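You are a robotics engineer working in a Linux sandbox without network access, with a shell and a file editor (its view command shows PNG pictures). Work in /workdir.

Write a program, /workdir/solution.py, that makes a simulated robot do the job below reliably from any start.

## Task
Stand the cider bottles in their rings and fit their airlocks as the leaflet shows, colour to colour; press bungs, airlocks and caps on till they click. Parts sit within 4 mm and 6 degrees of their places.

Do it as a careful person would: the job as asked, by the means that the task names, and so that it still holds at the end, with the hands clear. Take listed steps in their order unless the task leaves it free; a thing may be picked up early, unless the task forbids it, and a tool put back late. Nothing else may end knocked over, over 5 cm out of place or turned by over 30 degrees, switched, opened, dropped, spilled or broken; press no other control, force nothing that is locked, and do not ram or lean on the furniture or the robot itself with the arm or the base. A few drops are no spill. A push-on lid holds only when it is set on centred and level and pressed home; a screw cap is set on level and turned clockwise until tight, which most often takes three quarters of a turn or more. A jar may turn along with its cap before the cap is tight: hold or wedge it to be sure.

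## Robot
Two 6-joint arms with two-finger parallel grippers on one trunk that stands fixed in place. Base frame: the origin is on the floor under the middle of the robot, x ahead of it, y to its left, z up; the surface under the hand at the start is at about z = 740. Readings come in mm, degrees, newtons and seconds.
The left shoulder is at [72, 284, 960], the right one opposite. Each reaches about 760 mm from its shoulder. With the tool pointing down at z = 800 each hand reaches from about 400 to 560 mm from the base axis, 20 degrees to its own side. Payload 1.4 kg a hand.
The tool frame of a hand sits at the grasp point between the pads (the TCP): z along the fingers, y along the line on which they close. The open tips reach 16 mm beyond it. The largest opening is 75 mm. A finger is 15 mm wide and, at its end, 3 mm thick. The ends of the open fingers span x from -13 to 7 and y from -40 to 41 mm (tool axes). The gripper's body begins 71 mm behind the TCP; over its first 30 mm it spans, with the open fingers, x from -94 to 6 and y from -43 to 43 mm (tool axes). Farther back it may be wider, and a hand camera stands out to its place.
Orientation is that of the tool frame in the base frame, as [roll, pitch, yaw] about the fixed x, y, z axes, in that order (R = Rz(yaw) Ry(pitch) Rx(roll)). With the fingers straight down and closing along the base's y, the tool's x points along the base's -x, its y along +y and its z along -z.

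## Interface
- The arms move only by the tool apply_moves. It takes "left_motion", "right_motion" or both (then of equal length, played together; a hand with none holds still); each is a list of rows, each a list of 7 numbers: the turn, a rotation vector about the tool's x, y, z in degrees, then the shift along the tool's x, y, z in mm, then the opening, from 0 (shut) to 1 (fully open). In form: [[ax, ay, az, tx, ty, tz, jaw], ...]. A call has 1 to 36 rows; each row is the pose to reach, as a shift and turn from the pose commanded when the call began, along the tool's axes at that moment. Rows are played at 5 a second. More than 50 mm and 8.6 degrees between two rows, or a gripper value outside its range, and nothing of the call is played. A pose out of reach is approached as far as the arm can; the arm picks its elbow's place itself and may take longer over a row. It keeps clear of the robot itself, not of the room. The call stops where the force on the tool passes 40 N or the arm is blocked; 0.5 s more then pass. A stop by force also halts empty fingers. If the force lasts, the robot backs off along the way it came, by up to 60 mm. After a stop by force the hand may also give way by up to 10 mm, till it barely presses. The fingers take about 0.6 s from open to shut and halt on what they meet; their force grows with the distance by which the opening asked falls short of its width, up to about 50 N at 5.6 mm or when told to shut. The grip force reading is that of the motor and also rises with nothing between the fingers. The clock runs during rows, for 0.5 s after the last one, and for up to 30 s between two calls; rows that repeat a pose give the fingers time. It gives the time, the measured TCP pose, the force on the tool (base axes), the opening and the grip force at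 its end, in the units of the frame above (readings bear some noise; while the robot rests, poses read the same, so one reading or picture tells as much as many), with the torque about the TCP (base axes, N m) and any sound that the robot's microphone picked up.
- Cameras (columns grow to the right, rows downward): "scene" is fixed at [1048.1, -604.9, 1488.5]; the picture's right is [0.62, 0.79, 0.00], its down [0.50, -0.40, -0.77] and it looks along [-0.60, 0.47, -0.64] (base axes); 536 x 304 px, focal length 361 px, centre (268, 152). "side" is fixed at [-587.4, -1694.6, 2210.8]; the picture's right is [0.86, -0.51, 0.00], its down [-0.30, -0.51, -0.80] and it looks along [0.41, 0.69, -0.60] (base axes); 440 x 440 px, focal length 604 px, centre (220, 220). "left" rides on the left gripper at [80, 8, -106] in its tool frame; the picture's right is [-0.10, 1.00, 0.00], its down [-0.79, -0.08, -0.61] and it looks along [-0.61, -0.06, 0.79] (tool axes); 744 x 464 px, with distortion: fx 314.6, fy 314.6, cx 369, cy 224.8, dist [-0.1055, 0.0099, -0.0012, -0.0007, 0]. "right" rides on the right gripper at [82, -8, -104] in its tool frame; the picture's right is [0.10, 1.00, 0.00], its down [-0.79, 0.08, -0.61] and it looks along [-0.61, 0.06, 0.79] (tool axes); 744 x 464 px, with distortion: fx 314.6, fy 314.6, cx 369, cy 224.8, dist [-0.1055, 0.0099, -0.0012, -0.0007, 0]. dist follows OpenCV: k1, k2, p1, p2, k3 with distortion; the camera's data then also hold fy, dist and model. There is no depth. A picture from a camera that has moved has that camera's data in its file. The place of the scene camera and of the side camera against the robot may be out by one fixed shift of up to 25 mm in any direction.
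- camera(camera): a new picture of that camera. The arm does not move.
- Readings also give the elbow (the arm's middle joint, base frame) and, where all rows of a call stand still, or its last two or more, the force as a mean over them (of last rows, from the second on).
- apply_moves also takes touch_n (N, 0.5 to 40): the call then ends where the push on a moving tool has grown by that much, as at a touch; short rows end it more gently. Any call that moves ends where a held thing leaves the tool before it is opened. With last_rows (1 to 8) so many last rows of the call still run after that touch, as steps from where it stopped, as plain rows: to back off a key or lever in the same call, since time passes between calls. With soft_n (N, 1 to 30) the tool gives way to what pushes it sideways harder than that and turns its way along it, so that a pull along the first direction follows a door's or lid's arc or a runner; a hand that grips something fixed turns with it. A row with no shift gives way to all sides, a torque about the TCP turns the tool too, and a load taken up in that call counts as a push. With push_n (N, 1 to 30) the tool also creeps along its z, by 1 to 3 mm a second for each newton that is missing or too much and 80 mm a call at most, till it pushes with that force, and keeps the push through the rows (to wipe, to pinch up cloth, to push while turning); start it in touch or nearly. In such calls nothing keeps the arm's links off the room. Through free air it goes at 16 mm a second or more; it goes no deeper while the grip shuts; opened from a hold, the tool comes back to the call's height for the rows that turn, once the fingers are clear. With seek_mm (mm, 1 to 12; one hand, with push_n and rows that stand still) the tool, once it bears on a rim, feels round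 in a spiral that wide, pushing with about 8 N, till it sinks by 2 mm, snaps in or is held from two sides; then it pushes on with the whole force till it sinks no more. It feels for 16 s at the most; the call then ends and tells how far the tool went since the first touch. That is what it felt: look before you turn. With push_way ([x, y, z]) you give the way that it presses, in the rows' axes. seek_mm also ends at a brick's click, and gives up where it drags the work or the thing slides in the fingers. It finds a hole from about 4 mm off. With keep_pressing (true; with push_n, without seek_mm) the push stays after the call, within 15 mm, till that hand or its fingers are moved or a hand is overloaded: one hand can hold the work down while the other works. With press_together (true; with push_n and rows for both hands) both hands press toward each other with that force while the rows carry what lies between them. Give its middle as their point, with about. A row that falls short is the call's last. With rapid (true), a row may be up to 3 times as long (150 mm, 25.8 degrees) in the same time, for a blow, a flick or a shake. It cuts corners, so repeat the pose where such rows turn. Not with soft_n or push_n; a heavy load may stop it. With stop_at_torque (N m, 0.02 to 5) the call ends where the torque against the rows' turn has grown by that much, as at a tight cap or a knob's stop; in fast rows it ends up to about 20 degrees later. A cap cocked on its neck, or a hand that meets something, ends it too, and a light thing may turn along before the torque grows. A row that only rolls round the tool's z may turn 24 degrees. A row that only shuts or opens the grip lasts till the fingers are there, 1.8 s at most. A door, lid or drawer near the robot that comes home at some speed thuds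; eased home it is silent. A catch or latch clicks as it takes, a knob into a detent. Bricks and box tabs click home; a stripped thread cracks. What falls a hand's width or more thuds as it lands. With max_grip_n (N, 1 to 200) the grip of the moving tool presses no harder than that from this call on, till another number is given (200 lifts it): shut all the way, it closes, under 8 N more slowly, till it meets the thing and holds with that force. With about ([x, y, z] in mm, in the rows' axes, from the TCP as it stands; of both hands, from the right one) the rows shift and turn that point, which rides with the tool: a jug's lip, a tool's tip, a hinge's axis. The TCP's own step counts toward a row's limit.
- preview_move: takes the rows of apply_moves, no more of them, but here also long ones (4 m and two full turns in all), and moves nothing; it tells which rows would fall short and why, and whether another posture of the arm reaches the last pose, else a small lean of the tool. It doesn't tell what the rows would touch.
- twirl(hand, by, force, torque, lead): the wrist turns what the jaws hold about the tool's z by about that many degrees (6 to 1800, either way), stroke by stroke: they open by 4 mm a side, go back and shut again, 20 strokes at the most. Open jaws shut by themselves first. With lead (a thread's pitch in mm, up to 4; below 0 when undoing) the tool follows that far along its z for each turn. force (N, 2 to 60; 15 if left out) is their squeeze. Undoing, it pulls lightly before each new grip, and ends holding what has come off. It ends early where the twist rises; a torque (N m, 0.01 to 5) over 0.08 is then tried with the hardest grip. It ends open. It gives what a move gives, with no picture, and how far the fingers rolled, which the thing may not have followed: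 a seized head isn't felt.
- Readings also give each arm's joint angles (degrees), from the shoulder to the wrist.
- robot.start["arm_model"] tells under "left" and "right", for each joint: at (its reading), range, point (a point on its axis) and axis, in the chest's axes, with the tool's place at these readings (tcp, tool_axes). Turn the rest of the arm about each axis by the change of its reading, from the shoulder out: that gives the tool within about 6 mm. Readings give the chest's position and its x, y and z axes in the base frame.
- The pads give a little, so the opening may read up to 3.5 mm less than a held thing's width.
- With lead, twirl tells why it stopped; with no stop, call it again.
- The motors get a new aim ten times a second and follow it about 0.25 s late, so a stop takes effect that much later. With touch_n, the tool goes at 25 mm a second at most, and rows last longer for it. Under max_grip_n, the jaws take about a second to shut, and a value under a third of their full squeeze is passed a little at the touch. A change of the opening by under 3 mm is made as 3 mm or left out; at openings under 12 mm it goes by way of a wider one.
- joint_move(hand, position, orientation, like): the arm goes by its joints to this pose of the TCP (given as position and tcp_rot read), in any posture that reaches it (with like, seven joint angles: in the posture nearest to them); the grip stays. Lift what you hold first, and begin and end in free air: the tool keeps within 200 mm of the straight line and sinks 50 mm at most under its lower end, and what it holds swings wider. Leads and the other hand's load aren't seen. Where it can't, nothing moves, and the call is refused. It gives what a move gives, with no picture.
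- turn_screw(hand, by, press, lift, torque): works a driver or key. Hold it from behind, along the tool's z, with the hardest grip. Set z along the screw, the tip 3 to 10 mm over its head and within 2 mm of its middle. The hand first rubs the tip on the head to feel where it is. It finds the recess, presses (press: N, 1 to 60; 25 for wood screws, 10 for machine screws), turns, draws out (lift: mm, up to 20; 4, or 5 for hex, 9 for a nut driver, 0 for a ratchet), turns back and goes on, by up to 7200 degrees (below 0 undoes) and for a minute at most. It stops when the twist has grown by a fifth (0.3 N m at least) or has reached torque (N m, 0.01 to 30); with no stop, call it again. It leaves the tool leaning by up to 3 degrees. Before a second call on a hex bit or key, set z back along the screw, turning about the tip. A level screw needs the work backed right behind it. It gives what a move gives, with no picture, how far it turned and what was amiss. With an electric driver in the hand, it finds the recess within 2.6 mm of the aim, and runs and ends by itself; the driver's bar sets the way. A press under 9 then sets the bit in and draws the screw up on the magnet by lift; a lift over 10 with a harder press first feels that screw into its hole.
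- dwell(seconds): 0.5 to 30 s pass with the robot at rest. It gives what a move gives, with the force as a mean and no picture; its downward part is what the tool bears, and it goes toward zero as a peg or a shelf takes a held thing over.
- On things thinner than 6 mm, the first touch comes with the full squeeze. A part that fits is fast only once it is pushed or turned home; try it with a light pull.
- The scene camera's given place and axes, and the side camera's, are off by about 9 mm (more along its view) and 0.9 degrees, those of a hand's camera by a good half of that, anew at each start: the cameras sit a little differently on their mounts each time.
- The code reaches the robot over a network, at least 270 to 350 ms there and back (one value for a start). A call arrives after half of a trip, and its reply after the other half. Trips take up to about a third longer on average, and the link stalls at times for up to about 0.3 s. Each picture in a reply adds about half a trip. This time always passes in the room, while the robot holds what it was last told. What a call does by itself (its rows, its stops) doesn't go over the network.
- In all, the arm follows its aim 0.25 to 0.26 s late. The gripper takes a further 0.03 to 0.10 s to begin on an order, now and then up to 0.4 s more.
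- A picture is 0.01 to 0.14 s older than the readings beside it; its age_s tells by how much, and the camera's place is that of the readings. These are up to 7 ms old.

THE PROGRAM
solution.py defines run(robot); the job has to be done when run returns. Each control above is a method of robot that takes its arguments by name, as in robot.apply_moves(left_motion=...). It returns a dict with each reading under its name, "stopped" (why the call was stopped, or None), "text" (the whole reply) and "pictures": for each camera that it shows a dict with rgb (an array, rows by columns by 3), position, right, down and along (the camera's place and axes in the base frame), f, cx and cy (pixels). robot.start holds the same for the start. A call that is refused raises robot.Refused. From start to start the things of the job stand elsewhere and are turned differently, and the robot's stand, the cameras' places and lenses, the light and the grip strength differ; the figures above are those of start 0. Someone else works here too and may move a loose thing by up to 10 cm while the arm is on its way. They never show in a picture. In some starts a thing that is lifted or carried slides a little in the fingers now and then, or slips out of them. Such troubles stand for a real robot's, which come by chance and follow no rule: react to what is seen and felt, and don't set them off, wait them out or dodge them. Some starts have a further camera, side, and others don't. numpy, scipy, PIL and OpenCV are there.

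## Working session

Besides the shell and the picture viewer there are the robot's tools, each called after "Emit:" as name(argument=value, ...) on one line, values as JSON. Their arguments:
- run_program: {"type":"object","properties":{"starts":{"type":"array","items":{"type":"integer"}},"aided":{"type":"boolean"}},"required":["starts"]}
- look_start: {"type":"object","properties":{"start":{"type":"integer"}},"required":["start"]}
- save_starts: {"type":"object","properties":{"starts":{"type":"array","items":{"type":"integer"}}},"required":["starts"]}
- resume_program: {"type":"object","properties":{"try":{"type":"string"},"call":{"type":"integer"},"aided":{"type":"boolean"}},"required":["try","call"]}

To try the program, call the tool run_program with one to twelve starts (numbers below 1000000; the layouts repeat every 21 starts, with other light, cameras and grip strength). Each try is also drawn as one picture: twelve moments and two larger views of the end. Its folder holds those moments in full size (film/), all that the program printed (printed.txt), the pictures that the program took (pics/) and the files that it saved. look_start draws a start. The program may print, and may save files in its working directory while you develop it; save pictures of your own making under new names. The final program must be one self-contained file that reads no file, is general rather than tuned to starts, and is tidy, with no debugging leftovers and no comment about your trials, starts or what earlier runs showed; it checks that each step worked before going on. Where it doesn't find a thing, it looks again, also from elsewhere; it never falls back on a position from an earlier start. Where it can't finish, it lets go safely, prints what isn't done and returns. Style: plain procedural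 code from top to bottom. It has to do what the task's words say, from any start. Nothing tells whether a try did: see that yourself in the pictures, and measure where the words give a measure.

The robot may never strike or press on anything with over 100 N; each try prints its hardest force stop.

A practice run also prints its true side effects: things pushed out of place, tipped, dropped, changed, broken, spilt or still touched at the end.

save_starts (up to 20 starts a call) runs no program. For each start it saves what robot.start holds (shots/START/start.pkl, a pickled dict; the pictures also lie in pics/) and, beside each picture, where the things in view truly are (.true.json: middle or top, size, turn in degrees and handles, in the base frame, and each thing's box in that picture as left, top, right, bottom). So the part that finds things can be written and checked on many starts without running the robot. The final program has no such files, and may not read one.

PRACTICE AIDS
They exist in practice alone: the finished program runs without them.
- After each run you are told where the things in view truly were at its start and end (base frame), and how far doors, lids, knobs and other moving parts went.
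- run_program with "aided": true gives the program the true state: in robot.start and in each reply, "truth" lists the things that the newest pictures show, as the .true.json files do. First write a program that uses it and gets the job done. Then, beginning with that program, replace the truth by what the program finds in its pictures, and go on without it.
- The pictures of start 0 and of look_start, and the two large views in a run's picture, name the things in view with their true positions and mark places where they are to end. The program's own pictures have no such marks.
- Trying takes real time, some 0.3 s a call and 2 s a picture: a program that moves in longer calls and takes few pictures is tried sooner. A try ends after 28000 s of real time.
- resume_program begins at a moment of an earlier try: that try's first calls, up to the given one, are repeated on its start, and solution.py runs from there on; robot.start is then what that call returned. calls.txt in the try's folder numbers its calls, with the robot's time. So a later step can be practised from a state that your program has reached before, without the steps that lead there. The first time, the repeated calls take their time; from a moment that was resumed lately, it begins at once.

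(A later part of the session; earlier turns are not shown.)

```bash
cd /workdir; grep -c "OK |" mock.out; grep -v "OK |" mock.out | cut -c1-600; cat src/2_see.py
```

```text
40
L4 bot-r:l36 bot-g:l32 bot-b:l32 bun-r:l20 bun-g:l16 bun-b:l16 air-b:l-12 air-g:l16> LIMIT4 air-g:l-24 air-r:l-20 flo-w:l44 flo-w:l16 flo-w:l-16 LIMIT8> NOPATH[ 30. 384. 817.  40. -16.  -0.][-26. 358. 807.  -0. -16.  -0.][13. 25.] | 279c 1693r 82p 38s
L5 bot-g:l36 bot-r:l36 bot-b:l36 flo-w:r44> bun-r:r54> bun-r:l16 bun-g:l42 bun-b:l16 air-r:r20b-10s0h21> air-r:l-24 air-b:l32b0s15h42> air-b:l-24 air-g:r40> air-g:l-12 flo-w:l24 flo-w:l28 NOPATH[  4. 471. 816.  81.  28.  -0.][  -8.  352. 1039.    0.   28.    0.][20. 13.] | 304c 2014r 92p 38s


# ---------------------------------------------------------------- the filter

def new_world(robot):
    """Set up both arms and all things of the job, none of them found yet."""
    world.robot, world.clicks, world.leaflet, world.table = robot, 0, None, None
    world.arms = [Record(name=name, base=np.array([60, side * 300, 960.0]), side=side, slot=k * ERRORS,
                         errors=ERROR_MEAN.copy(), last_q=None, trim=np.zeros(6), jaw=1.0, load=None, burden=0.0,
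                         parked=False)
                  for k, (name, side) in enumerate((("left", 1), ("right", -1)))]
    names = [(kind, colour) for kind in ("ring", "bottle", "bung", "cap", "airlock") for colour in COLOURS]
    names += [("rack", "yellow")] + [("float", "white")] * 3
    world.things = [Record(kind=kind, colour=colour, slot=2 * ERRORS + 6 * k, pose=None, holder=None, squash=0.0,
                           stack=[kind], seat=None, fitted=False, failures=0, laid_ready=False, seen=None,
                           last_seen=None, lost=False, ends_known=True, safe_at=0 * X)
                    for k, (kind, colour) in enumerate(names)]
    world.cov = np.zeros((2 * ERRORS + 6 * len(names),) * 2)
    take_readings(robot.start)
    for arm in world.arms:
        root = np.eye(ERRORS)
        root[FOOT, OFFSET][:3] = -jacobian(arm, HOME, forward(arm, HOME)[0])[:3]
        own = slice(arm.slot, arm.slot + ERRORS)
        world.cov[own, own] = root * ERROR_SIGMA ** 2 @ root.T
        arm.command = read_joints(arm)
        arm.mount = compose(invert(arm.reading), given_pose(robot.start["pictures"][arm.name]))


def the(kind, colour):
    return next(t for t in world.things if t.kind == kind and t.colour == colour)


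def slots(thing):
    return slice(thing.slot, thing.slot + 6)


def assume(thing, pose, sigma, holder=None):
    """Forget what was known of a thing's pose and start from this one."""
    thing.pose, thing.holder = pose, holder
    world.cov[slots(thing), :] = world.cov[:, slots(thing)] = 0
    loosen(thing, sigma)


def loosen(thing, sigma):
    """Allow that a thing has shifted and turned: about the TCP if held, about its middle if it lies."""
    root = np.eye(6)
    if thing.holder or not is_standing(thing.pose):
        root[:3, 3:] = np.radians(np.cross(np.eye(3), thing.pose[0] - (0 if thing.holder else middle_of(thing))).T)
    world.cov[slots(thing), slots(thing)] += root * np.square(sigma, dtype=float) @ root.T


def let_play(arm, q):
    """Joint play is forgotten as the joints travel."""
    if arm.last_q is not None:
        keep = np.exp(-np.abs(q - arm.last_q).max() / 25 - 0.1)
        play = np.arange(ERRORS)[PLAY] + arm.slot
        arm.errors[PLAY] *= keep
        world.cov[play, :] *= keep
        world.cov[:, play] *= keep
        world.cov[play, play] += (1 - keep ** 2) * ERROR_SIGMA[PLAY] ** 2
    arm.last_q = q


def sensitivity(view, thing, pose):
    """How the thing's pose against the camera, and the edge bias, depend on the filter's state."""
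    A = np.zeros((11, len(world.cov)))
    own = A[:, view.arm.slot:view.arm.slot + ERRORS]
    R = view.tool[1]
    own[:3, MOUNT] = np.hstack([-R, -np.radians(np.cross(R.T, pose[0] - view.camera[0]).T)])
    own[3:6, MOUNT] = np.hstack([0 * R, -R])
    own[6, BIAS] = 1
    if thing.holder:
        A[:6, slots(thing)] = np.kron(np.eye(2), R)
    else:
        own[:6, OFFSET] = own[:6, PLAY] = -jacobian(view.arm, view.q, pose[0])
        own[:6, SAG] = own[:6, OFFSET] * weight_torques(view.arm, view.q)
        own[:6, FOOT] = -np.eye(6)
        own[:3, FOOT][:, 3:] = -np.radians(np.cross(np.eye(3), pose[0] - view.arm.base).T)
        A[:6, slots(thing)] = np.eye(6)
    return A


def correct(step):
    for arm in world.arms:
        arm.errors += step[arm.slot:arm.slot + ERRORS]
    for thing in world.things:
        if thing.pose:
            thing.pose = moved(thing.pose, step[slots(thing)])


def moved(pose, twist):
    return pose[0] + twist[:3], turn(twist[3:6]) @ pose[1]


def absorb(view, match):
    """Take a match into the filter."""
    gain = world.cov @ match.A.T
    correct(gain @ match.pull)
    world.cov -= gain @ match.weight @ gain.T
    world.cov = (world.cov + world.cov.T) / 2
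    place_camera(view)


# ---------------------------------------------------------------- pictures

FAR = 60000  # the distance noted at pixels that show no known thing


def take_readings(reply):
    for arm in world.arms:
        roll, pitch, yaw = reply[arm.name + "_tcp_rot"]
        arm.reading = np.array(reply[arm.name + "_position"], float), turn(Z * yaw) @ turn(Y * pitch) @ turn(X * roll)
        arm.width = reply[arm.name + "_gripper_width"]


def read_joints(arm):
    return inverse(arm, *arm.reading)


def given_pose(picture):
    u, _, vt = np.linalg.svd(np.array([picture["right"], picture["down"], picture["along"]], float).T)
    return np.array(picture["position"], float), u @ vt


def packed(field):
    """A field of values from -1 to 1 as bytes."""
    return np.clip(128.5 + 128 * field, 0, 255).astype(np.uint8)


def unpacked(values):
    return values.astype(np.float32) / 128 - 1


def make_view(arm, picture):
    """A picture with its camera and its colour fields; the camera's given place renews the arm's reading."""
    arm.reading = compose(given_pose(picture), invert(arm.mount))
    rgb = cv2.GaussianBlur(picture["rgb"].astype(np.float32), (0, 0), 0.6)
    view = Record(arm=arm, lens=dict(picture, rgb=None), rgb=np.rint(rgb).astype(np.uint8), q=read_joints(arm),
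                  width=arm.width)
    r, g, b = cv2.split(cv2.GaussianBlur(rgb, (0, 0), 0.6))
    scale = np.maximum(np.maximum(r, g), b) + 20
    tints = {"red": r - g - 1.2 * np.maximum(g - b, 0), "green": g - np.maximum(r, b),
             "blue": b - np.maximum(r, 0.5 * (r + g)), "yellow": g - b - np.maximum(r - g, 0)}
    view.tints = {colour: packed(tint / scale - np.median((tint / scale)[:200:4, ::4]))
                  for colour, tint in tints.items()}
    view.tints["dark"] = packed(1 - np.log(scale) / 3)
    place_camera(view)
    return view


def place_camera(view):
    view.tool = true_pose(view.arm, view.q)
    view.camera = compose(view.tool, moved(view.arm.mount, view.arm.errors[MOUNT]))


def project(view, points):
    local = (points - view.camera[0]) @ view.camera[1]
    depth = np.maximum(local[..., 2], 1)
    x, y = local[..., 0] / depth, local[..., 1] / depth
    k1, k2, p1, p2, k3 = view.lens["dist"]
    r2 = np.minimum(x * x + y * y, 4)
    gain = 1 + r2 * (k1 + r2 * (k2 + r2 * k3))
    u = x * gain + 2 * p1 * x * y + p2 * (r2 + 2 * x * x)
    v = y * gain + 2 * p2 * x * y + p1 * (r2 + 2 * y * y)
    return np.stack([view.lens["f"] * u + view.lens["cx"], view.lens["fy"] * v + view.lens["cy"]], -1)


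def cast(view, pixels, height):
    """The points at this height that these pixels show."""
    lens = view.lens
    K = np.array([[lens["f"], 0, lens["cx"]], [0, lens["fy"], lens["cy"]], [0, 0, 1]])
    flat = cv2.undistortPoints(np.reshape(pixels, (-1, 1, 2)).astype(float), K, np.array(lens["dist"], float))[:, 0]
    rays = np.c_[flat, np.ones(len(flat))] @ view.camera[1].T
    return view.camera[0] + rays * ((height - view.camera[0][2]) / np.minimum(rays[:, 2:], -1e-3))


def sample(image, pixels):
    grid = pixels.reshape(len(pixels), -1, 2).astype(np.float32)
    values = cv2.remap(image, grid, None, cv2.INTER_LINEAR, borderMode=cv2.BORDER_REPLICATE)
    return values.reshape(pixels.shape[:-1] + image.shape[2:]).astype(np.float32)


def lookup(mask, pixels):
    u, v = np.rint(pixels).astype(int).T
    return mask[np.clip(v, 0, mask.shape[0] - 1), np.clip(u, 0, mask.shape[1] - 1)]


def in_front(view, points):
    return ((points - view.camera[0]) @ view.camera[1][:, 2]).min() > 10


def rim(view, points):
    """Points every few pixels round a convex piece's silhouette, and the way the silhouette runs."""
    local = (points - view.camera[0]) @ view.camera[1]
    flat = (local[:, :2] / np.maximum(local[:, 2:], 10) * view.lens["f"]).astype(np.float32)
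    corners = cv2.convexHull(flat, returnPoints=False).ravel()
    corners = np.r_[corners, corners[0]]
    lengths = norm(np.diff(flat[corners], axis=0)) + 1e-6
    marks = np.r_[0, np.cumsum(lengths)]
    at = np.linspace(0, marks[-1], int(np.clip(marks[-1] / 3, 12, 90)), endpoint=False) + 1e-7
    k = np.searchsorted(marks, at) - 1
    runs = np.diff(points[corners], axis=0)[k]
    return points[corners][k] + runs * ((at - marks[k]) / lengths[k])[:, None], unit(runs)


def paint(mask, view, points, value):
    cv2.fillPoly(mask, [np.clip(project(view, points) * 8, -3e4, 3e4).astype(np.int32)], value, shift=3)


def pose_in(view, thing):
    return compose(view.tool, thing.pose) if thing.holder else thing.pose


def pieces_of(thing, pose):
    """The convex pieces of a thing and of what is fitted to it; a held one is squashed between the jaws."""
    parts = [(kind, SEAT[kind] if k else 0) for k, kind in enumerate(thing.stack) if k == 0 or kind != "float"]
    R = pose[1] @ (np.eye(3) - thing.squash * np.outer(*thing.pose[1][[1, 1]])) if thing.holder else pose[1]
    return [(pose[0] + (points + Z * height) @ R.T, coloured)
            for kind, height in parts for points, coloured in PIECES[kind]]


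def paint_thing(mask, view, thing):
    for points, _ in pieces_of(thing, pose_in(view, thing)):
        paint(mask, view, rim(view, points)[0], 1)


def mark_hidden(view):
    """Note what the palm hides, what the whole hand hides, and the foremost thing and colour at each pixel."""
    mask = np.ones(view.rgb.shape[:2], np.uint8)
    mask[1:-1, 1:-1] = 0
    grow = np.ones((9, 9), np.uint8)
    paint(mask, view, rim(view, view.tool[0] + PALM @ view.tool[1].T)[0], 1)
    view.behind_palm = cv2.dilate(mask, grow)
    for side in (1, -1):
        paint(mask, view, rim(view, view.tool[0] + finger(FINGER_BODY, view.width, side) @ view.tool[1].T)[0], 1)
    if view.arm.load:
        paint_thing(mask, view, view.arm.load)
    view.behind_hand = cv2.dilate(mask, grow)
    view.nearest, view.owner, view.hue = np.full(mask.shape, FAR, np.uint16), np.zeros_like(mask), np.zeros_like(mask)
    pieces = [(FAR if thing.kind == "ring" else norm(points.mean(0) - view.camera[0]), points, coloured, thing)
              for thing in world.things if thing.pose and not thing.holder
              for points, coloured in pieces_of(thing, thing.pose)]
    for distance, points, coloured, thing in sorted(pieces, key=lambda piece: -piece[0]):
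        if in_front(view, points):
            points = rim(view, points)[0]
            paint(view.nearest, view, points, distance)
            paint(view.owner, view, points, thing.slot)
            paint(view.hue, view, points, coloured * HUES.index(thing.colour))
    for thing in world.things:
        if thing.pose and thing.kind in ("ring", "rack") and view.camera[0][2] < TABLE + 250:
            mark_top(view, thing)


def mark_top(view, thing):
    """Note how far off the top of a low, wide thing is at each pixel: it hides what lies beyond."""
    points = pieces_of(thing, thing.pose)[-1][0]
    top = points[points[:, 2] > points[:, 2].max() - 5]
    top = np.linspace(top, np.roll(top, 1, 0), 12).reshape(-1, 3) if thing.kind == "rack" else top
    top = top[(top - view.camera[0]) @ view.camera[1][:, 2] > 10]
    if len(top) > 3:
        region = np.zeros_like(view.owner)
        paint(region, view, rim(view, top)[0], 1)
        rows, columns = np.nonzero(cv2.dilate(region, np.ones((5, 5)))[::2, ::2])
        if len(rows):
            depth = np.full(region[::2, ::2].shape, FAR, np.float32)
            depth[rows, columns] = norm(cast(view, 2 * np.c_[columns, rows], top[:, 2].mean()) - view.camera[0])
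            depth = cv2.resize(depth, region.shape[::-1], interpolation=cv2.INTER_NEAREST) + 4
            front = depth < view.nearest
            view.nearest[front], view.owner[front] = depth[front], thing.slot


def normals_at(view, points, runs):
    pixels = project(view, points)
    tangents = unit(project(view, points + 0.05 * runs) - pixels)
    return pixels, np.c_[tangents[:, 1], -tangents[:, 0]]


def outline(view, thing, pose):
    """The visible border of a thing's colour: points, pixels, outward normals, share in view, and a mask."""
    if thing.kind == "fingers":
        at = np.r_[np.linspace(0.2, 0.9, 8), 1.4, 1.6, 2.5, 2.5, np.linspace(3.15, 3.85, 8), np.linspace(4.2, 4.8, 6)]
        k = at.astype(int)
        runs = np.diff(FINGER_EDGE, axis=0)[k]
        edge = FINGER_EDGE[k] + runs * (at - k)[:, None]
        points = pose[0] + np.vstack([finger(edge, view.width, side) for side in (1, -1)]) @ pose[1].T
        runs = np.vstack([runs, runs * [-1, 1, -1]]) @ pose[1].T
        return Record(points=points, share=1.0, **dict(zip(("pixels", "normals"), normals_at(view, points, runs))))
    pieces = sorted(pieces_of(thing, pose), key=lambda piece: -norm(piece[0].mean(0) - view.camera[0]))
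    ids, rims = np.zeros(view.rgb.shape[:2], np.uint8), []
    for k, (points, coloured) in enumerate(pieces, 1):
        points, runs = rim(view, points)
        paint(ids, view, points, k)
        rims.append((points, runs, np.full(len(points), k)))
    points, runs, own = map(np.concatenate, zip(*rims))
    pixels, normals = normals_at(view, points, runs)
    coloured = np.array([False] + [piece[1] for piece in pieces])
    inside, outside = lookup(ids, pixels - 1.5 * normals), lookup(ids, pixels + 2 * normals)
    border = (inside == own) & (outside < own) & (coloured[own] != coloured[outside])
    shown = border & (lookup(view.behind_palm if thing.holder else view.behind_hand, pixels) == 0)
    covered = lookup(view.nearest, pixels) < norm(points - view.camera[0]) + 3
    shown &= ~covered | (lookup(view.owner, pixels) == thing.slot)
    normals[~coloured[own]] *= -1
    beside = pixels + 2.5 * normals
    shown &= (lookup(view.hue, beside) != HUES.index(thing.colour)) | (lookup(view.owner, beside) == thing.slot)
    return Record(points=points[shown], pixels=pixels[shown], normals=normals[shown],
                  share=shown.sum() / max(border.sum(), len(own) * 0.25), ids=ids, coloured=coloured)


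def contrast(view, colour, inner, outer):
    """0 to 1: how much these pairs of pixels look like the inside and the outside of a thing."""
    if colour == "white":
        a, b = sample(view.rgb, inner), sample(view.rgb, outer)
        pale = np.clip((a.min(-1) / (a.max(-1) + 1) - 0.5) * 10, 0, 1)
        return pale * np.clip((norm(a - b) / (norm(b) + 60) - 0.015) / 0.06, 0, 1)
    a, b = (unpacked(sample(view.tints[colour], pixels)) for pixels in (inner, outer))
    step = (a - b) / (0.15 + 0.3 * np.maximum(b, 0))
    return np.clip(step * (2 if colour == "yellow" else 1), 0, 1)


def best_shift(view, colour, line, reach):
    """The shift of an outline, within so many pixels, that lays it best on edges of this colour."""
    steps = np.linspace(-reach, reach, 2 * int(min(reach / 1.5, 20) + 1) + 1)
    shifts = np.stack(np.meshgrid(steps, steps), -1).reshape(-1, 2)
    every = len(line.pixels) // 50 + 1
    pixels, normals = line.pixels[::every] + shifts[:, None], line.normals[::every] * max(2, reach / 15)
    scores = contrast(view, colour, pixels - normals, pixels + normals).mean(1) - 0.03 * norm(shifts) / reach
    return shifts[scores.argmax()], scores.max()


def edge_offsets(view, colour, line, span):
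    """For each outline point, how far along its normal the edge lies, and whether there is one."""
    at = np.arange(-span - 2, span + 2.01, 0.5)
    pixels = line.pixels[:, None] + at[:, None] * line.normals[:, None]
    rgb = sample(view.rgb, pixels)
    gate = contrast(view, colour, pixels[:, :-8], pixels[:, 8:])
    strength = gate * norm(rgb[:, 2:-6] - rgb[:, 6:-2]) / (1 + (at[4:-4] / span) ** 2)
    k, rows = strength.argmax(1), np.arange(len(rgb))
    window = rgb[rows[:, None], k[:, None] + np.arange(9)]
    slope = np.maximum((np.diff(window, axis=1) * (window[:, -1] - window[:, 0])[:, None]).sum(-1), 0) ** 2 + 1e-6
    offsets = at[k + 4] + (slope * np.arange(-1.75, 2, 0.5)).sum(1) / slope.sum(1)
    return offsets, (gate[rows, k] > 0.45) & (np.abs(offsets) < span)


def fit(view, thing, reach=None):
    """Fit a thing's outline to the picture, starting from and held by what the filter knows.

    The unknowns are its shift and turn, the edge bias, this outline's own shift and bias, and its squash.
    """
    start = pose_in(view, thing)
    line = outline(view, thing, start)
    if len(line.points) < 10 or line.share < 0.25:
        return None
    A = sensitivity(view, thing, start)
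    scale = view.lens["f"] / norm(line.points.mean(0) - view.camera[0])
    give = 0.3 * thing.squash if thing.holder else 0
    own = np.array([0.25, 0.25, 0.2 + 0.12 * scale]) + scale * {"ring": 1.0, "rack": 0.5}.get(thing.kind, 0)
    prior = A @ world.cov @ A.T + np.diag(np.r_[np.zeros(7), own, give] ** 2)
    bias, jaws = view.arm.errors[BIAS], view.tool[1][:, 1]
    twist, pose = np.zeros(11), start
    for span in (None, 4, 2.5, 2):
        slope = np.stack([((project(view, line.points + 0.05 * axis) - line.pixels) * line.normals).sum(1) / 0.05
                          for axis in (X, Y, Z)], 1)
        ones, spokes = np.ones(len(slope)), line.points - pose[0]
        J = np.c_[slope, np.radians(np.cross(spokes, slope)), ones, line.normals, ones, (spokes @ jaws) * (slope @ jaws)]
        if span is None:
            reach = reach or np.clip(3.5 * np.sqrt(np.percentile(((J @ prior) * J).sum(1), 80)), 3, 70)
            shift, quality = best_shift(view, thing.colour, line, reach)
            if quality < 0.3:
                return None
            misses, weights = line.normals @ shift, ones / 4
        else:
            offsets, found = edge_offsets(view, thing.colour, line, span + (span == 4) * min(reach / 8, 3))
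            misses = offsets - bias - J[:, 6:] @ twist[6:]
            weights = found / 0.25 * min(1, 60 / len(ones))
        target, trust = misses + J @ twist, weights
        for _ in range(4):
            info = J.T @ (J * trust[:, None])
            ease = np.linalg.inv(np.eye(11) + info @ prior)
            pull = ease @ (J.T @ (trust * target))
            misses = target - J @ prior @ pull
            trust = weights / (1 + (misses / ((span or 4) * 0.3)) ** 2)
        twist = prior @ pull
        pose = moved(start, twist)
        if span != 2:
            line = outline(view, thing, pose)
            if len(line.points) < 10:
                return None
    good = found & (np.abs(misses) < 0.7 + 0.2 * scale)
    return Record(score=good.mean(), count=good.sum(), surprise=np.sqrt(max(pull @ twist, 0)), pose=pose, line=line,
                  A=A, pull=pull, weight=ease @ info, misses=misses, found=found)


def in_plain_view(view, thing, pose):
    """A mask of the pixels at which neither the hand nor a nearer thing would hide this thing."""
    free = (view.behind_palm if thing.holder else view.behind_hand) == 0
    return free & ((view.nearest > norm(pose[0] - view.camera[0])) | (view.owner == thing.slot))


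def looks_right(view, thing, match):
    """Whether a fitted outline is filled as this kind of thing would be."""
    if thing.colour != "white":
        floor, least, most = {"ring": (0.25, 0.15, 0.92), "bottle": (0.08, 0.55, 1)}.get(thing.kind, (0.08, 0.7, 1))
        region = match.line.coloured[match.line.ids] & in_plain_view(view, thing, match.pose)
        inside = unpacked(view.tints[thing.colour][region])
        if not len(inside) or not least <= (inside > floor).mean() <= most:
            return False
    return thing.holder is not None or ends_agree(view, thing, match.pose) >= 0


def ends_agree(view, thing, pose):
    """1 if a picture shows a thing's ends as they would be in this pose, -1 if it shows them otherwise, else 0."""
    kind, (p, R) = thing.kind, pose
    if is_fallen_bottle(thing, pose):
        return cider_agrees(view, thing, pose)
    for end, sign in ((LENGTH[kind], 1), (0, -1)) if kind in ("bung", "cap", "float") else ():
        radius = 9.8 if kind == "float" else 11.5 if end else 8.5
        pixels = project(view, p + (Z * end + np.vstack([0 * X, lathe((0, radius))])) @ R.T)
        facing = sign * R[:, 2] @ unit(view.camera[0] - p - end * R[:, 2]) > 0.4
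        if facing and lookup(in_plain_view(view, thing, pose), pixels)[0]:
            light = sample(view.rgb, pixels).sum(1)
            hole = light[0] < (0.66 * np.percentile(light[1:], 70) if kind == "float" else 0.82 * np.median(light[1:]))
            hole |= kind == "bung" and unpacked(lookup(view.tints[thing.colour], pixels))[0] < 0.08
            return 1 if hole == (kind == "bung" or kind == "float" and not end) else -1
    return 0


def cider_agrees(view, bottle, pose):
    """The same for a lying bottle: the cider shows further beyond the label at its foot than at its shoulder."""
    p, axis = pose[0], pose[1][:, 2]
    sight = unit(p + 55 * axis - view.camera[0])
    frame = np.array([unit(np.cross(axis, sight)), -sight, axis])
    pixels = [project(view, p + block((-24, -20, 20, 24), (0,), heights) @ frame)
              for heights in ((5, 8, 11), (105, 102, 99))]
    if abs(sight @ axis) > 0.3 or not lookup(in_plain_view(view, bottle, pose), np.vstack(pixels)).all():
        return 0
    red, _, blue = sample(view.rgb, np.array(pixels)).T
    foot, shoulder = np.median((red - blue) / (red + 20), axis=0)
    return -1 if shoulder > foot + 0.1 or foot < 0.3 else int(foot > shoulder + 0.1)


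def calibrate_on_fingers(arm, views):
    """Find where the camera sits on the hand from the outline of the open fingers."""
    picture = dict(views[-1].lens, rgb=sum(view.rgb / np.float32(len(views)) for view in views))
    view = make_view(Record(**vars(arm)), picture)
    view.width = np.mean([view.width for view in views])
    fingers = Record(kind="fingers", colour="dark", pose=(0 * X, np.eye(3)), holder=arm, squash=0.0,
                     slot=len(world.cov) - 6)
    for _ in range(2):
        match = fit(view, fingers, 45)
        if match:
            absorb(view, match)
```

```bash
cd /workdir; cat src/3_find.py
```

```text
# ---------------------------------------------------------------- finding things

# For each kind: the height of the middle of its colour, and the least area of it (mm2) worth a try.
PATCH = {"ring": (15, 1500), "bottle": (50, 900), "bung": (18, 450), "cap": (10, 550), "airlock": (17, 600),
         "float": (30, 150), "rack": (25, 4000)}
LIKELY, SURE = 0.2, 0.8  # support for a pose: what one picture can give, and what takes several


def in_workspace(kind, point):
    """Whether a thing of the job may be at this point: within reach, near the others, and before the leaflet."""
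    if world.table is not None and norm((world.table - point)[:, :2]).min() > (280 if kind == "bottle" else 170):
        return False
    if world.leaflet:
        (centre, R), half = world.leaflet
        depth, across, _ = (point - centre) @ R
        if depth > -half[0] and abs(across) < half[1] * 1.3:
            return False
    reach = min(norm((point - arm.base)[:2]) for arm in world.arms)
    return reach < 790 and (point[0] > 130 or abs(point[1]) > 450)


def paleness(view):
    """How much bluer than its surroundings each pixel is: white things stand out from wood."""
    if "white" not in view.tints:
        blue = view.rgb[..., 2]
        view.tints["white"] = packed(blue / (cv2.medianBlur(blue.copy(), 61) + 8.0) - 1)
    return unpacked(view.tints["white"])


def seeds(view, thing, explained):
    """Middles of the patches of a thing's colour that no known thing explains."""
    tint = paleness(view) if thing.colour == "white" else unpacked(view.tints[thing.colour])
    mask = (tint > {"white": 0.04, "yellow": 0.085}.get(thing.colour, 0.17)) & (explained == 0) & (view.behind_hand == 0)
    mask = cv2.morphologyEx(mask.astype(np.uint8), cv2.MORPH_OPEN, np.ones((2, 2) if thing.kind == "ring" else (3, 3)))
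    height, area = PATCH[thing.kind]
    height += TRAY if thing.kind == "ring" else TABLE
    found = []
    for contour in cv2.findContours(mask, cv2.RETR_EXTERNAL, cv2.CHAIN_APPROX_NONE)[0]:
        if len(contour) < 12:
            continue
        corner = contour[:, 0].min(0) - 1
        patch = np.zeros(contour[:, 0].max(0)[::-1] - corner[::-1] + 2, np.uint8)
        cv2.fillPoly(patch, [contour - corner], 1)
        middle = np.argwhere(patch).mean(0)[::-1] + corner
        centre, *beside = cast(view, middle + np.array([[0, 0], [1, 0], [0, 1]]), height)
        scale = view.lens["f"] / norm(centre - view.camera[0])
        size = patch.sum() / scale ** 2
        smallest = area * (0.25 if thing.kind in ("bung", "cap") else 0.7)
        if size < smallest or (thing.colour == "white" and size > 4000) or not in_workspace(thing.kind, centre):
            continue
        found.append(centre)
        if size > 3 * area and thing.kind in ("bung", "cap", "airlock", "float"):
            depth = cv2.distanceTransform(patch, cv2.DIST_L2, 3)
            for _ in range(4):
                _, deepest, _, at = cv2.minMaxLoc(depth)
                point = cast(view, at + corner, height)[0]
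                if deepest > 0.4 * RADIUS[thing.kind] * scale and norm(point - centre) > 14:
                    found.append(point)
                cv2.circle(depth, at, int(28 * scale), 0, -1)
    return found


def resting_spread(kind):
    """How exactly a thing rests in its usual way: shifts (mm) and turns (degrees); airlocks may lie on other parts."""
    return {"rack": [200, 200, 0.5, 0.2, 0.2, 30], "airlock": [200, 200, 3, 6, 6, 30]}.get(
        kind, [200, 200, 0.4, 0.3, 0.3, 0])


def resting_poses(thing, seed, eye):
    """Poses, with their spread, in which a thing seen at this point may rest; once work has begun it may have fallen."""
    kind, ground = thing.kind, np.r_[seed[:2], TRAY if thing.kind == "ring" else TABLE]
    begun, leans = world.table is not None, [0] * (kind != "airlock")
    if kind == "rack":
        return [(resting(kind, ground, yaw, 0), resting_spread(kind)) for yaw in range(0, 180, 12)]
    leans += [180] * (begun and kind in UPSIDE_DOWN)
    poses = [(resting(kind, ground, 0, lean), resting_spread("cap")) for lean in leans]
    for lean in FALLEN.get(kind, ()) if begun or kind == "airlock" else ():
        low = ground + (seed - eye) * [1, 1, 0] * (TABLE + RADIUS[kind] - seed[2]) / (seed - eye)[2]
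        off_centre = {"airlock": 11, "bottle": -17}.get(kind, 0)
        spread = resting_spread(kind) if kind == "airlock" else [200, 200, 0.8, 2.5, 2.5, 30]
        poses += [(resting(kind, low + level(yaw) * off_centre, yaw, lean), spread) for yaw in range(0, 360, 24)]
    return poses


def is_clear(thing, pose):
    """No other loose thing is known to be at this very place."""
    return all(other is thing or not other.pose or other.holder or other.kind == "ring"
               or norm(middle_of(other) - middle_of(thing, pose)) > (32 if other.kind == "bottle" else 16)
               for other in world.things)


def middle_of(thing, pose=None):
    p, R = pose or thing.pose
    return p + R[:, 2] * LENGTH.get(thing.kind, 30) / 2


def on_axis(thing, height):
    return thing.pose[0] + thing.pose[1][:, 2] * height


def is_fallen_bottle(thing, pose):
    return thing.kind == "bottle" and not is_standing(pose)


def remember():
    return world.cov.copy(), [arm.errors.copy() for arm in world.arms], [thing.pose for thing in world.things]


def restore(memory):
    world.cov = memory[0].copy()
    for arm, errors in zip(world.arms, memory[1]):
        arm.errors = errors.copy()
    for thing, pose in zip(world.things, memory[2]):
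        thing.pose = pose


def candidates(view, thing, near=None):
    """Poses in which a thing would explain an unexplained patch of its colour, the best first."""
    explained = np.zeros_like(view.behind_hand)
    for other in world.things:
        if other.pose and other is not thing and not other.holder:
            paint_thing(explained, view, other)
    tries, found, memory = [], [], remember()
    for seed in seeds(view, thing, cv2.dilate(explained, np.ones((3, 3)))):
        if near is None or norm((seed - near)[:2]) < 150:
            reach = 20 * view.lens["f"] / norm(seed - view.camera[0])
            lines = [(outline(view, thing, pose), pose, sigma)
                     for pose, sigma in resting_poses(thing, seed, view.camera[0])]
            ranked = [(best_shift(view, thing.colour, line, reach)[1], pose, sigma, reach)
                      for line, pose, sigma in lines if line.share > 0.35 and len(line.points) >= 10]
            tries += sorted(ranked, key=lambda t: -t[0])[:5]
    for _, pose, sigma, reach in sorted(tries, key=lambda t: -t[0])[:10]:
        assume(thing, pose, sigma)
        match = fit(view, thing, reach)
        if (match and match.score > 0.65 and match.line.share > 0.35 and match.surprise < 4
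                and is_clear(thing, match.pose) and looks_right(view, thing, match)):
            found.append((match, pose, sigma))
        restore(memory)
    return sorted(found, key=lambda f: -f[0].score * f[0].line.share - 0.05 * f[1][1][2, 2])


def track(view, thing):
    """Match a known thing where it is expected."""
    match = fit(view, thing)
    if match and match.score > 0.5 and match.count >= 10 and match.surprise < 4.5 and (
            thing.holder or len(thing.stack) > 1 or looks_right(view, thing, match)):
        absorb(view, match)
        return match


def study(view):
    """Update all things that a picture shows, and note their matches."""
    let_play(view.arm, view.q)
    place_camera(view)
    mark_hidden(view)
    for thing in world.things:
        thing.seen = track(view, thing) if thing.pose and thing.holder in (None, view.arm) else None


def support(thing, views):
    """How strongly these pictures speak for the thing's pose (above 0) or against it."""
    total = 0.0
    for view in views:
        place_camera(view)
        share = outline(view, thing, thing.pose).share
        if share > 0.3:
            match = track(view, thing)
            total += share * ((match.score ** 2 if match else 0) - 0.3)
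    return total


def locate(thing, views, near=None, least=LIKELY):
    """Find a thing afresh: of all poses that some picture suggests, take the one that most pictures bear out."""
    thing.pose = thing.holder = None
    for view in views:
        place_camera(view)
        mark_hidden(view)
    memory, tried, best = remember(), [], (least, None, None)
    for view in views:
        place_camera(view)
        for match, pose, sigma in candidates(view, thing, near):
            if all(norm(match.pose[0] - p) > 5 for p in tried):
                tried.append(match.pose[0])
                assume(thing, pose, sigma)
                absorb(view, match)
                total = match.line.share * (match.score ** 2 - 0.3)
                total += support(thing, [other for other in views if other is not view])
                best = max(best, (total * (1 + 0.1 * pose[1][2, 2]), remember(), match), key=lambda b: b[0])
                restore(memory)
                place_camera(view)
        if best[0] > 4:
            break
    restore(best[1] or memory)
    thing.ends_known = True
    if best[2] and world.table is not None and (thing.kind == "float" or is_fallen_bottle(thing, thing.pose)):
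        thing.ends_known = any(track(view, thing) and ends_agree(view, thing, thing.pose) > 0 for view in views)
    return best[2]


def locate_missing(views, least):
    for thing in world.things:
        if not thing.pose:
            locate(thing, views, least=least)


def refit(view, thing, poses, sigma, least, allowed=lambda pose: True):
    """Fit a thing from each of these poses and keep the best match, if its score is good enough."""
    memory, best = remember(), (least, None, None)
    for pose in poses:
        assume(thing, pose, sigma, thing.holder)
        match = fit(view, thing)
        if (match and match.score > best[0] and match.surprise < 4 and allowed(match.pose)
                and looks_right(view, thing, match)):
            absorb(view, match)
            best = match.score, remember(), match
        restore(memory)
        place_camera(view)
    restore(best[1] or memory)
    place_camera(view)
    return best[2]


def swung(pose, pivot, lean):
    """A pose turned by this rotation vector about a point."""
    return pivot + turn(lean) @ (pose[0] - pivot), turn(lean) @ pose[1]


def find_askew(view, thing):
    """Find a part that has come to sit askew on its stack."""
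    pivot = on_axis(thing, min(LENGTH[thing.kind] / 2, 13))
    leans = [0 * X, *(22 * level(np.arange(0, 360, 60.0)))]
    return refit(view, thing, [moved(swung(thing.pose, pivot, lean), np.r_[4 * Z, 0 * X]) for lean in leans],
                 [5, 5, 4, 10, 10, 0], 0.7)


def find_slid(view, thing):
    """Find a held part that has slid or swung in the fingers."""
    def facing(pose):
        return np.sign(pose[1][:, 2] @ (view.camera[0] - middle_of(thing, pose)))

    # A squat part has the same outline from above and from below: take it that the same end faces the camera.
    end, squat = facing(pose_in(view, thing)), thing.kind in ("bung", "cap")
    poses = [moved(swung(thing.pose, HOLD[thing.kind][1] * Z, Y * lean), np.r_[thing.pose[1][:, 2] * slide, 0 * X])
             for lean, slide in ((0, 0), (-15, 0), (15, 0), (-30, 0), (30, 0), (0, -9), (0, 9))]
    return refit(view, thing, poses, [4, 1, 4, 3, 8, 3], thing.seen.score + 0.12 if thing.seen else 0.6,
                 lambda pose: not squat or facing(pose) == end)


def find_better(view, thing):
    """Find a pose of a loose part that suits the picture clearly better than its present match."""
    memory, ends_known = remember(), thing.ends_known
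    match = locate(thing, [view], middle_of(thing))
    if match and match.score > thing.seen.score + 0.12:
        return match
    restore(memory)
    thing.ends_known = ends_known
    place_camera(view)
    mark_hidden(view)
    return None


def shows_float(view, bottle):
    """Whether the white top of a float shows in a stack's cup."""
    top = on_axis(bottle, SEAT["float"] + LENGTH["float"])
    away = unit((top - view.camera[0]) * [1, 1, 0])
    rgb = sample(view.rgb, project(view, top + 4 * away + lathe((0, 2), (0, 4))))
    return (rgb.min(1) / (rgb.max(1) + 1) > 0.72).mean() > 0.5


def find_leaflet(views):
    """The standing leaflet as a leaning box (pose, half sizes), from its bottom edge; None if no picture shows it."""
    edges = []
    for view in views:
        place_camera(view)
        pale = (paleness(view) > 0.07) & (view.behind_hand == 0) & (view.owner == 0)
        pale = cv2.morphologyEx(pale.astype(np.uint8), cv2.MORPH_OPEN, np.ones((2, 2)))
        for contour in cv2.findContours(pale, cv2.RETR_EXTERNAL, cv2.CHAIN_APPROX_SIMPLE)[0]:
            corners = cast(view, cv2.approxPolyDP(cv2.convexHull(contour), 4, True), TABLE)
            for a, b in zip(corners, np.roll(corners, 1, 0)):
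                middle, back = (a + b) / 2, unit(np.cross(Z, b - a))
                back *= np.sign(back @ middle)
                faces_robot = back @ unit(middle * [1, 1, 0]) > 0.8 and 550 < norm(middle[:2]) < 950
                if 150 < norm(a - b) < 460 and faces_robot and ((corners - middle) @ back).max() > 100:
                    edges.append((a, b, back))
    if not edges:
        return None
    ends = np.array([edge[:2] for edge in edges])
    on_line = [np.abs((ends - a) @ back).max(1) < 10 for a, _, back in edges]
    best = int(np.argmax([norm(ends[on, 0] - ends[on, 1]).sum() for on in on_line]))
    R = turn(Z * heading(edges[best][2])) @ turn(Y * 18)
    across = (ends[on_line[best]] - edges[best][0]) @ R[:, 1]
    centre = edges[best][0] + R @ [50, (across.min() + across.max()) / 2, 140]
    return (centre, R), np.array([50, max(np.ptp(across) / 2, 210), 160])


def map_table(views):
    """Calibrate both arms on their survey pictures and find all things in them."""
    for arm in world.arms:
        calibrate_on_fingers(arm, [view for view in views if view.arm is arm])
    blank = world.cov.copy()
    plain = [thing for thing in world.things if thing.kind in ("bung", "cap")]
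    for view in views:
        study(view)
        for thing in plain:
            for match, pose, sigma in [] if thing.pose else candidates(view, thing)[:1]:
                if match.score > 0.85 and match.line.share > 0.9:
                    assume(thing, pose, sigma)
                    absorb(view, match)
    for thing in world.things:
        if thing.pose is None or support(thing, views) < 1:
            locate(thing, views, least=SURE)
    world.cov = blank
    for thing in world.things:
        if thing.pose:
            assume(thing, thing.pose, np.minimum(resting_spread(thing.kind), 4))
    for view in views:
        study(view)
    world.leaflet = find_leaflet(views)
```

```bash
cd /workdir; cat src/5_move.py
```

```text
# ---------------------------------------------------------------- moving

def ask(control, **arguments):
    """Call one of the robot's controls and count the clicks heard."""
    reply = control(**arguments)
    world.clicks += "snap" in str(reply.get("heard"))
    return reply


def tool_pose(arm):
    return true_pose(arm, read_joints(arm))


def readings_for(arm, pose):
    q = inverse(arm, *compose(invert(foot_error(arm)), pose))
    return q - joint_error(arm, q)


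def bearing(arm, q, point):
    """How far the soft joints must be commanded beyond q to push down with 1 N at this point."""
    return -COMPLIANCE * np.degrees(jacobian(arm, q, point)[2]) / 1000


def command_for(arm, pose):
    q = readings_for(arm, pose)
    return q + arm.trim - arm.burden * bearing(arm, q, pose[0])


def within_limits(q):
    """Joint angles that come near q, the shoulder and wrist making up for an elbow that can't straighten."""
    excess = max(LIMITS[0, 2] + 0.3 - q[2], 0)
    return np.clip(q + excess * np.array([0, -0.49, 1, -0.51, 0, 0]), LIMITS[0] + 0.3, LIMITS[1] - 0.3)


def take_up_rest(arm):
    """Count the next rows from where the arm has come to rest."""
    arm.trim = np.zeros(6)
    arm.command = command_for(arm, tool_pose(arm))


def halted(arm, reason):
    if arm.load and "left the tool" in reason:
        lose_load(arm)
        reason = "it slipped from the fingers"
    take_up_rest(arm)
    raise Setback(reason)


def play(arm, commands, **options):
    """Send joint commands as rows; a call that is stopped or falls short is a setback."""
    rows, last = [], arm.command
    for q in map(within_limits, commands):
        p, R = compose(invert(forward(arm, last)), forward(arm, q))
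        count = int(max(norm(p) / 44, norm(angles(R)) / 7.6)) + 1
        rows += [last + (q - last) * (k + 1) / count for k in range(count)]
        last = q
    for k in range(0, len(rows), 36):
        origin = invert(forward(arm, arm.command))
        steps = [compose(origin, forward(arm, q)) for q in rows[k:k + 36]]
        motion = [[*angles(R).tolist(), *p.tolist(), arm.jaw] for p, R in steps]
        reply = ask(world.robot.apply_moves, **{arm.name + "_motion": motion}, **options)
        take_readings(reply)
        arm.command, arm.parked = rows[k:k + 36][-1], False
        if reply["stopped"] or "out of reach" in reply["text"]:
            halted(arm, reply["stopped"] or "out of reach")


def eased(count):
    return (1 - np.cos(np.pi * np.arange(1, count + 1) / count)) / 2


def glide(arm, pose, step=10):
    """Go straight to a true pose, so many mm a row; a stretched arm gets longer to come to rest."""
    start = tool_pose(arm)
    twist = np.r_[pose[0] - start[0], angles(pose[1] @ start[1].T)]
    count = int(max(norm(twist[:3]) / step, norm(twist[3:]) / 4)) + 2
    commands = [command_for(arm, moved(start, twist * share)) for share in eased(count)]
    play(arm, commands + commands[-1:] * (2 if commands[-1][2] < 36 else 0))


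def settle(arm, pose, tolerance, tries=3):
    """Work off what the soft joints fall short of a true pose; its height counts half."""
    for _ in range(tries):
        if norm((tool_pose(arm)[0] - pose[0]) * [1, 1, 0.5]) < tolerance:
            break
        arm.trim = np.clip(arm.trim + 0.7 * (readings_for(arm, pose) - read_joints(arm)), -4, 4)
        play(arm, [command_for(arm, pose)])


def room_at(arm, pose, width, *ignored):
    return clearance(arm, pose[0][None], pose[1][None], width, scene(*ignored))[0]


def way_to(arm, pose):
    load = arm.load and balls_of(arm.load.kind, arm.load.pose)
    return find_path(arm, place_of(arm, tool_pose(arm)), place_of(arm, pose), arm.width, scene(), load, arm.burden > 0)


def travel(arm, pose):
    """Go to a true pose round all that is in the way, the other arm having made room."""
    for other in world.arms:
        if other is not arm and not other.parked and not other.load:
            park(other)
    path = way_to(arm, pose)
    if path is None and not arm.load and not arm.parked:
        park(arm)
        path = way_to(arm, pose)
    if path is None:
        raise Setback("no free way")
    follow(arm, path)


def follow(arm, path):
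    arm.trim = np.zeros(6)
    for a, b in zip(path, path[1:]):
        p, R = poses_at(arm, np.linspace(a, b, 10))
        rows = max(norm(np.diff(p, axis=0)).sum() / 24, sum(norm(angles(A.T @ B)) for A, B in zip(R, R[1:])) / 4.5)
        places = a + eased(int(rows * (1.4 if arm.burden else 1)) + 3)[:, None] * (b - a)
        play(arm, [command_for(arm, pose) for pose in zip(*poses_at(arm, places))])
        if norm(tool_pose(arm)[0] - p[-1]) > 20:
            halted(arm, "the arm is off its course")


def park(arm):
    """Take an arm up and out of the way."""
    start, goal = place_of(arm, tool_pose(arm)), parking(arm)
    path = find_path(arm, start, goal, arm.width, scene(), margins=(40, 22, 10, 0, -15))
    follow(arm, [start, start + [0, -20, 60, 0, 0, 0], goal] if path is None else path)
    arm.parked = True


def set_jaws(arm, width, **options):
    arm.jaw = float(np.clip(width / 75, 0, 1))
    play(arm, [arm.command] * 3, **options)


# ---------------------------------------------------------------- looking

# Places from which a hand surveys the table: heading, distance, height, swing and tilt.
SURVEY = [(45, 260, 1040, 0, 11), (0, 260, 1040, 0, 11), (-45, 280, 1040, 0, 12), (-40, 420, 1060, 0, 27),
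          (-10, 420, 1060, 0, 27), (22, 400, 1060, 0, 25), (0, 380, 1040, -50, 30), (-20, 380, 1040, 50, 30)]
MORE_SURVEY = [(85, 280, 1040, 0, 12), (55, 420, 1060, 0, 27), (70, 380, 1040, 50, 30), (25, 530, 1010, 0, 37),
               (0, 530, 1010, 0, 37), (-25, 530, 1010, 0, 37), (-20, 220, 1040, 0, 10)]


def snapshot(arm):
    return make_view(arm, ask(world.robot.camera, camera=arm.name)["pictures"][arm.name])


def stations(places, arms):
    return [(arm, poses_at(arm, own_side(arm, *place))) for arm in arms for place in places]


def views_from(posts):
    """Pictures from those of these arms and tool poses that can be reached."""
    views = []
    for arm, pose in posts:
        if room_at(arm, pose, 75) > 15 and way_to(arm, pose) is not None:
            arm.jaw = 1.0
            travel(arm, pose)
            views.append(snapshot(arm))
    return views


def survey():
    """Map the table with both hand cameras."""
    views = []
    for arm in sorted(world.arms, key=lambda arm: arm.side * arm.reading[0][1]):
        views.append(snapshot(arm))
        park(arm)
    views += views_from(stations(SURVEY, world.arms))
    map_table(views)
    for arm in world.arms[::-1]:
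        if not all(thing.pose for thing in world.things):
            more = views_from(stations(MORE_SURVEY, [arm]))
            for view in more:
                study(view)
            views = more + views
            locate_missing(views, SURE)
    locate_missing(views, LIKELY)
    if not all(the("ring", colour).pose for colour in COLOURS):
        raise Setback("the three rings are not found")
    world.table = table_grid()


def search(thing):
    """Look for a thing: first from close to where it was last seen, then from all round."""
    thing.lost, posts, views = False, stations(SURVEY + MORE_SURVEY, world.arms), []
    if thing.last_seen is not None:
        spot = np.r_[thing.last_seen[:2], TABLE + LENGTH[thing.kind]]
        posts.sort(key=lambda post: norm(post[1][0] + 250 * post[1][1][:, 2] - spot))
        outward = heading(spot - nearest_arm(spot).base)
        posts[:0] = [post for swing in (0, 70, -70) for post in vantages(spot, outward + swing, (130, 200))[:1]]
    for post in posts:
        for view in views_from([post]):
            study(view)
            views.insert(0, view)
            if len(views) in (2, 3, 5, 8, 12, 18) and locate(thing, views, least=SURE):
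                return
    if not locate(thing, views):
        raise Setback("not found")


def forget(thing):
    if thing.pose:
        thing.last_seen = tool_pose(thing.holder)[0] if thing.holder else middle_of(thing)
    thing.pose = thing.holder = thing.seat = None
    thing.lost, thing.laid_ready = True, False


def look(arm, *wanted):
    """Take a picture and follow all things in it, also those that have moved; try harder for the wanted ones."""
    view = snapshot(arm)
    study(view)
    for thing in world.things:
        loose = not (thing.holder or thing.seat or thing.kind == "ring")
        if thing.pose and thing.holder in (None, arm) and not thing.seen:
            memory = remember()
            if thing in wanted:
                loosen(thing, [6, 1.5, 6, 5, 15, 5] if thing.holder else
                       [6, 6, 0, 0, 0, 0] if is_standing(thing.pose) else [6, 6, 2, 4, 4, 15])
                thing.seen = track(view, thing)
            if not thing.seen:
                restore(memory)
                if loose and outline(view, thing, thing.pose).share > 0.6:
                    thing.seen = locate(thing, [view], middle_of(thing))
                if not thing.seen:
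                    restore(memory)
                place_camera(view)
                mark_hidden(view)
        if loose and thing in wanted and thing.seen and thing.seen.score < 0.75:
            thing.seen = find_better(view, thing) or thing.seen
    if arm.load and not (arm.load.seen and arm.load.seen.score > 0.72):
        arm.load.seen = find_slid(view, arm.load) or arm.load.seen
    return view


def look_at(point, azimuth, *wanted):
    """Look at a point from close by, about along this azimuth."""
    for arm, pose in vantages(point, azimuth, (70, 130))[:12]:
        if way_to(arm, pose) is not None:
            arm.jaw = 1.0
            travel(arm, pose)
            return look(arm, *wanted)
    raise Setback("no place to look from")


def inspect(thing):
    """Tell a thing's ends apart: look along a float, or across a fallen bottle."""
    thing.ends_known, axis = True, turn(Z * 90 * (thing.kind == "bottle")) @ thing.pose[1][:, 2]
    middle = on_axis(thing, 55 if thing.kind == "bottle" else LENGTH["float"] / 2)
    outward = middle - nearest_arm(middle).base
    view = look_at(middle, heading(outward if is_standing(thing.pose) else axis * np.sign(axis @ outward)), thing)
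    reverse = swung(thing.pose, middle, 180 * thing.pose[1][:, 1])
    if not thing.seen and not refit(view, thing, [reverse], [4, 4, 0.8, 1, 1, 5 * (not is_standing(reverse))], 0.6):
        forget(thing)
```

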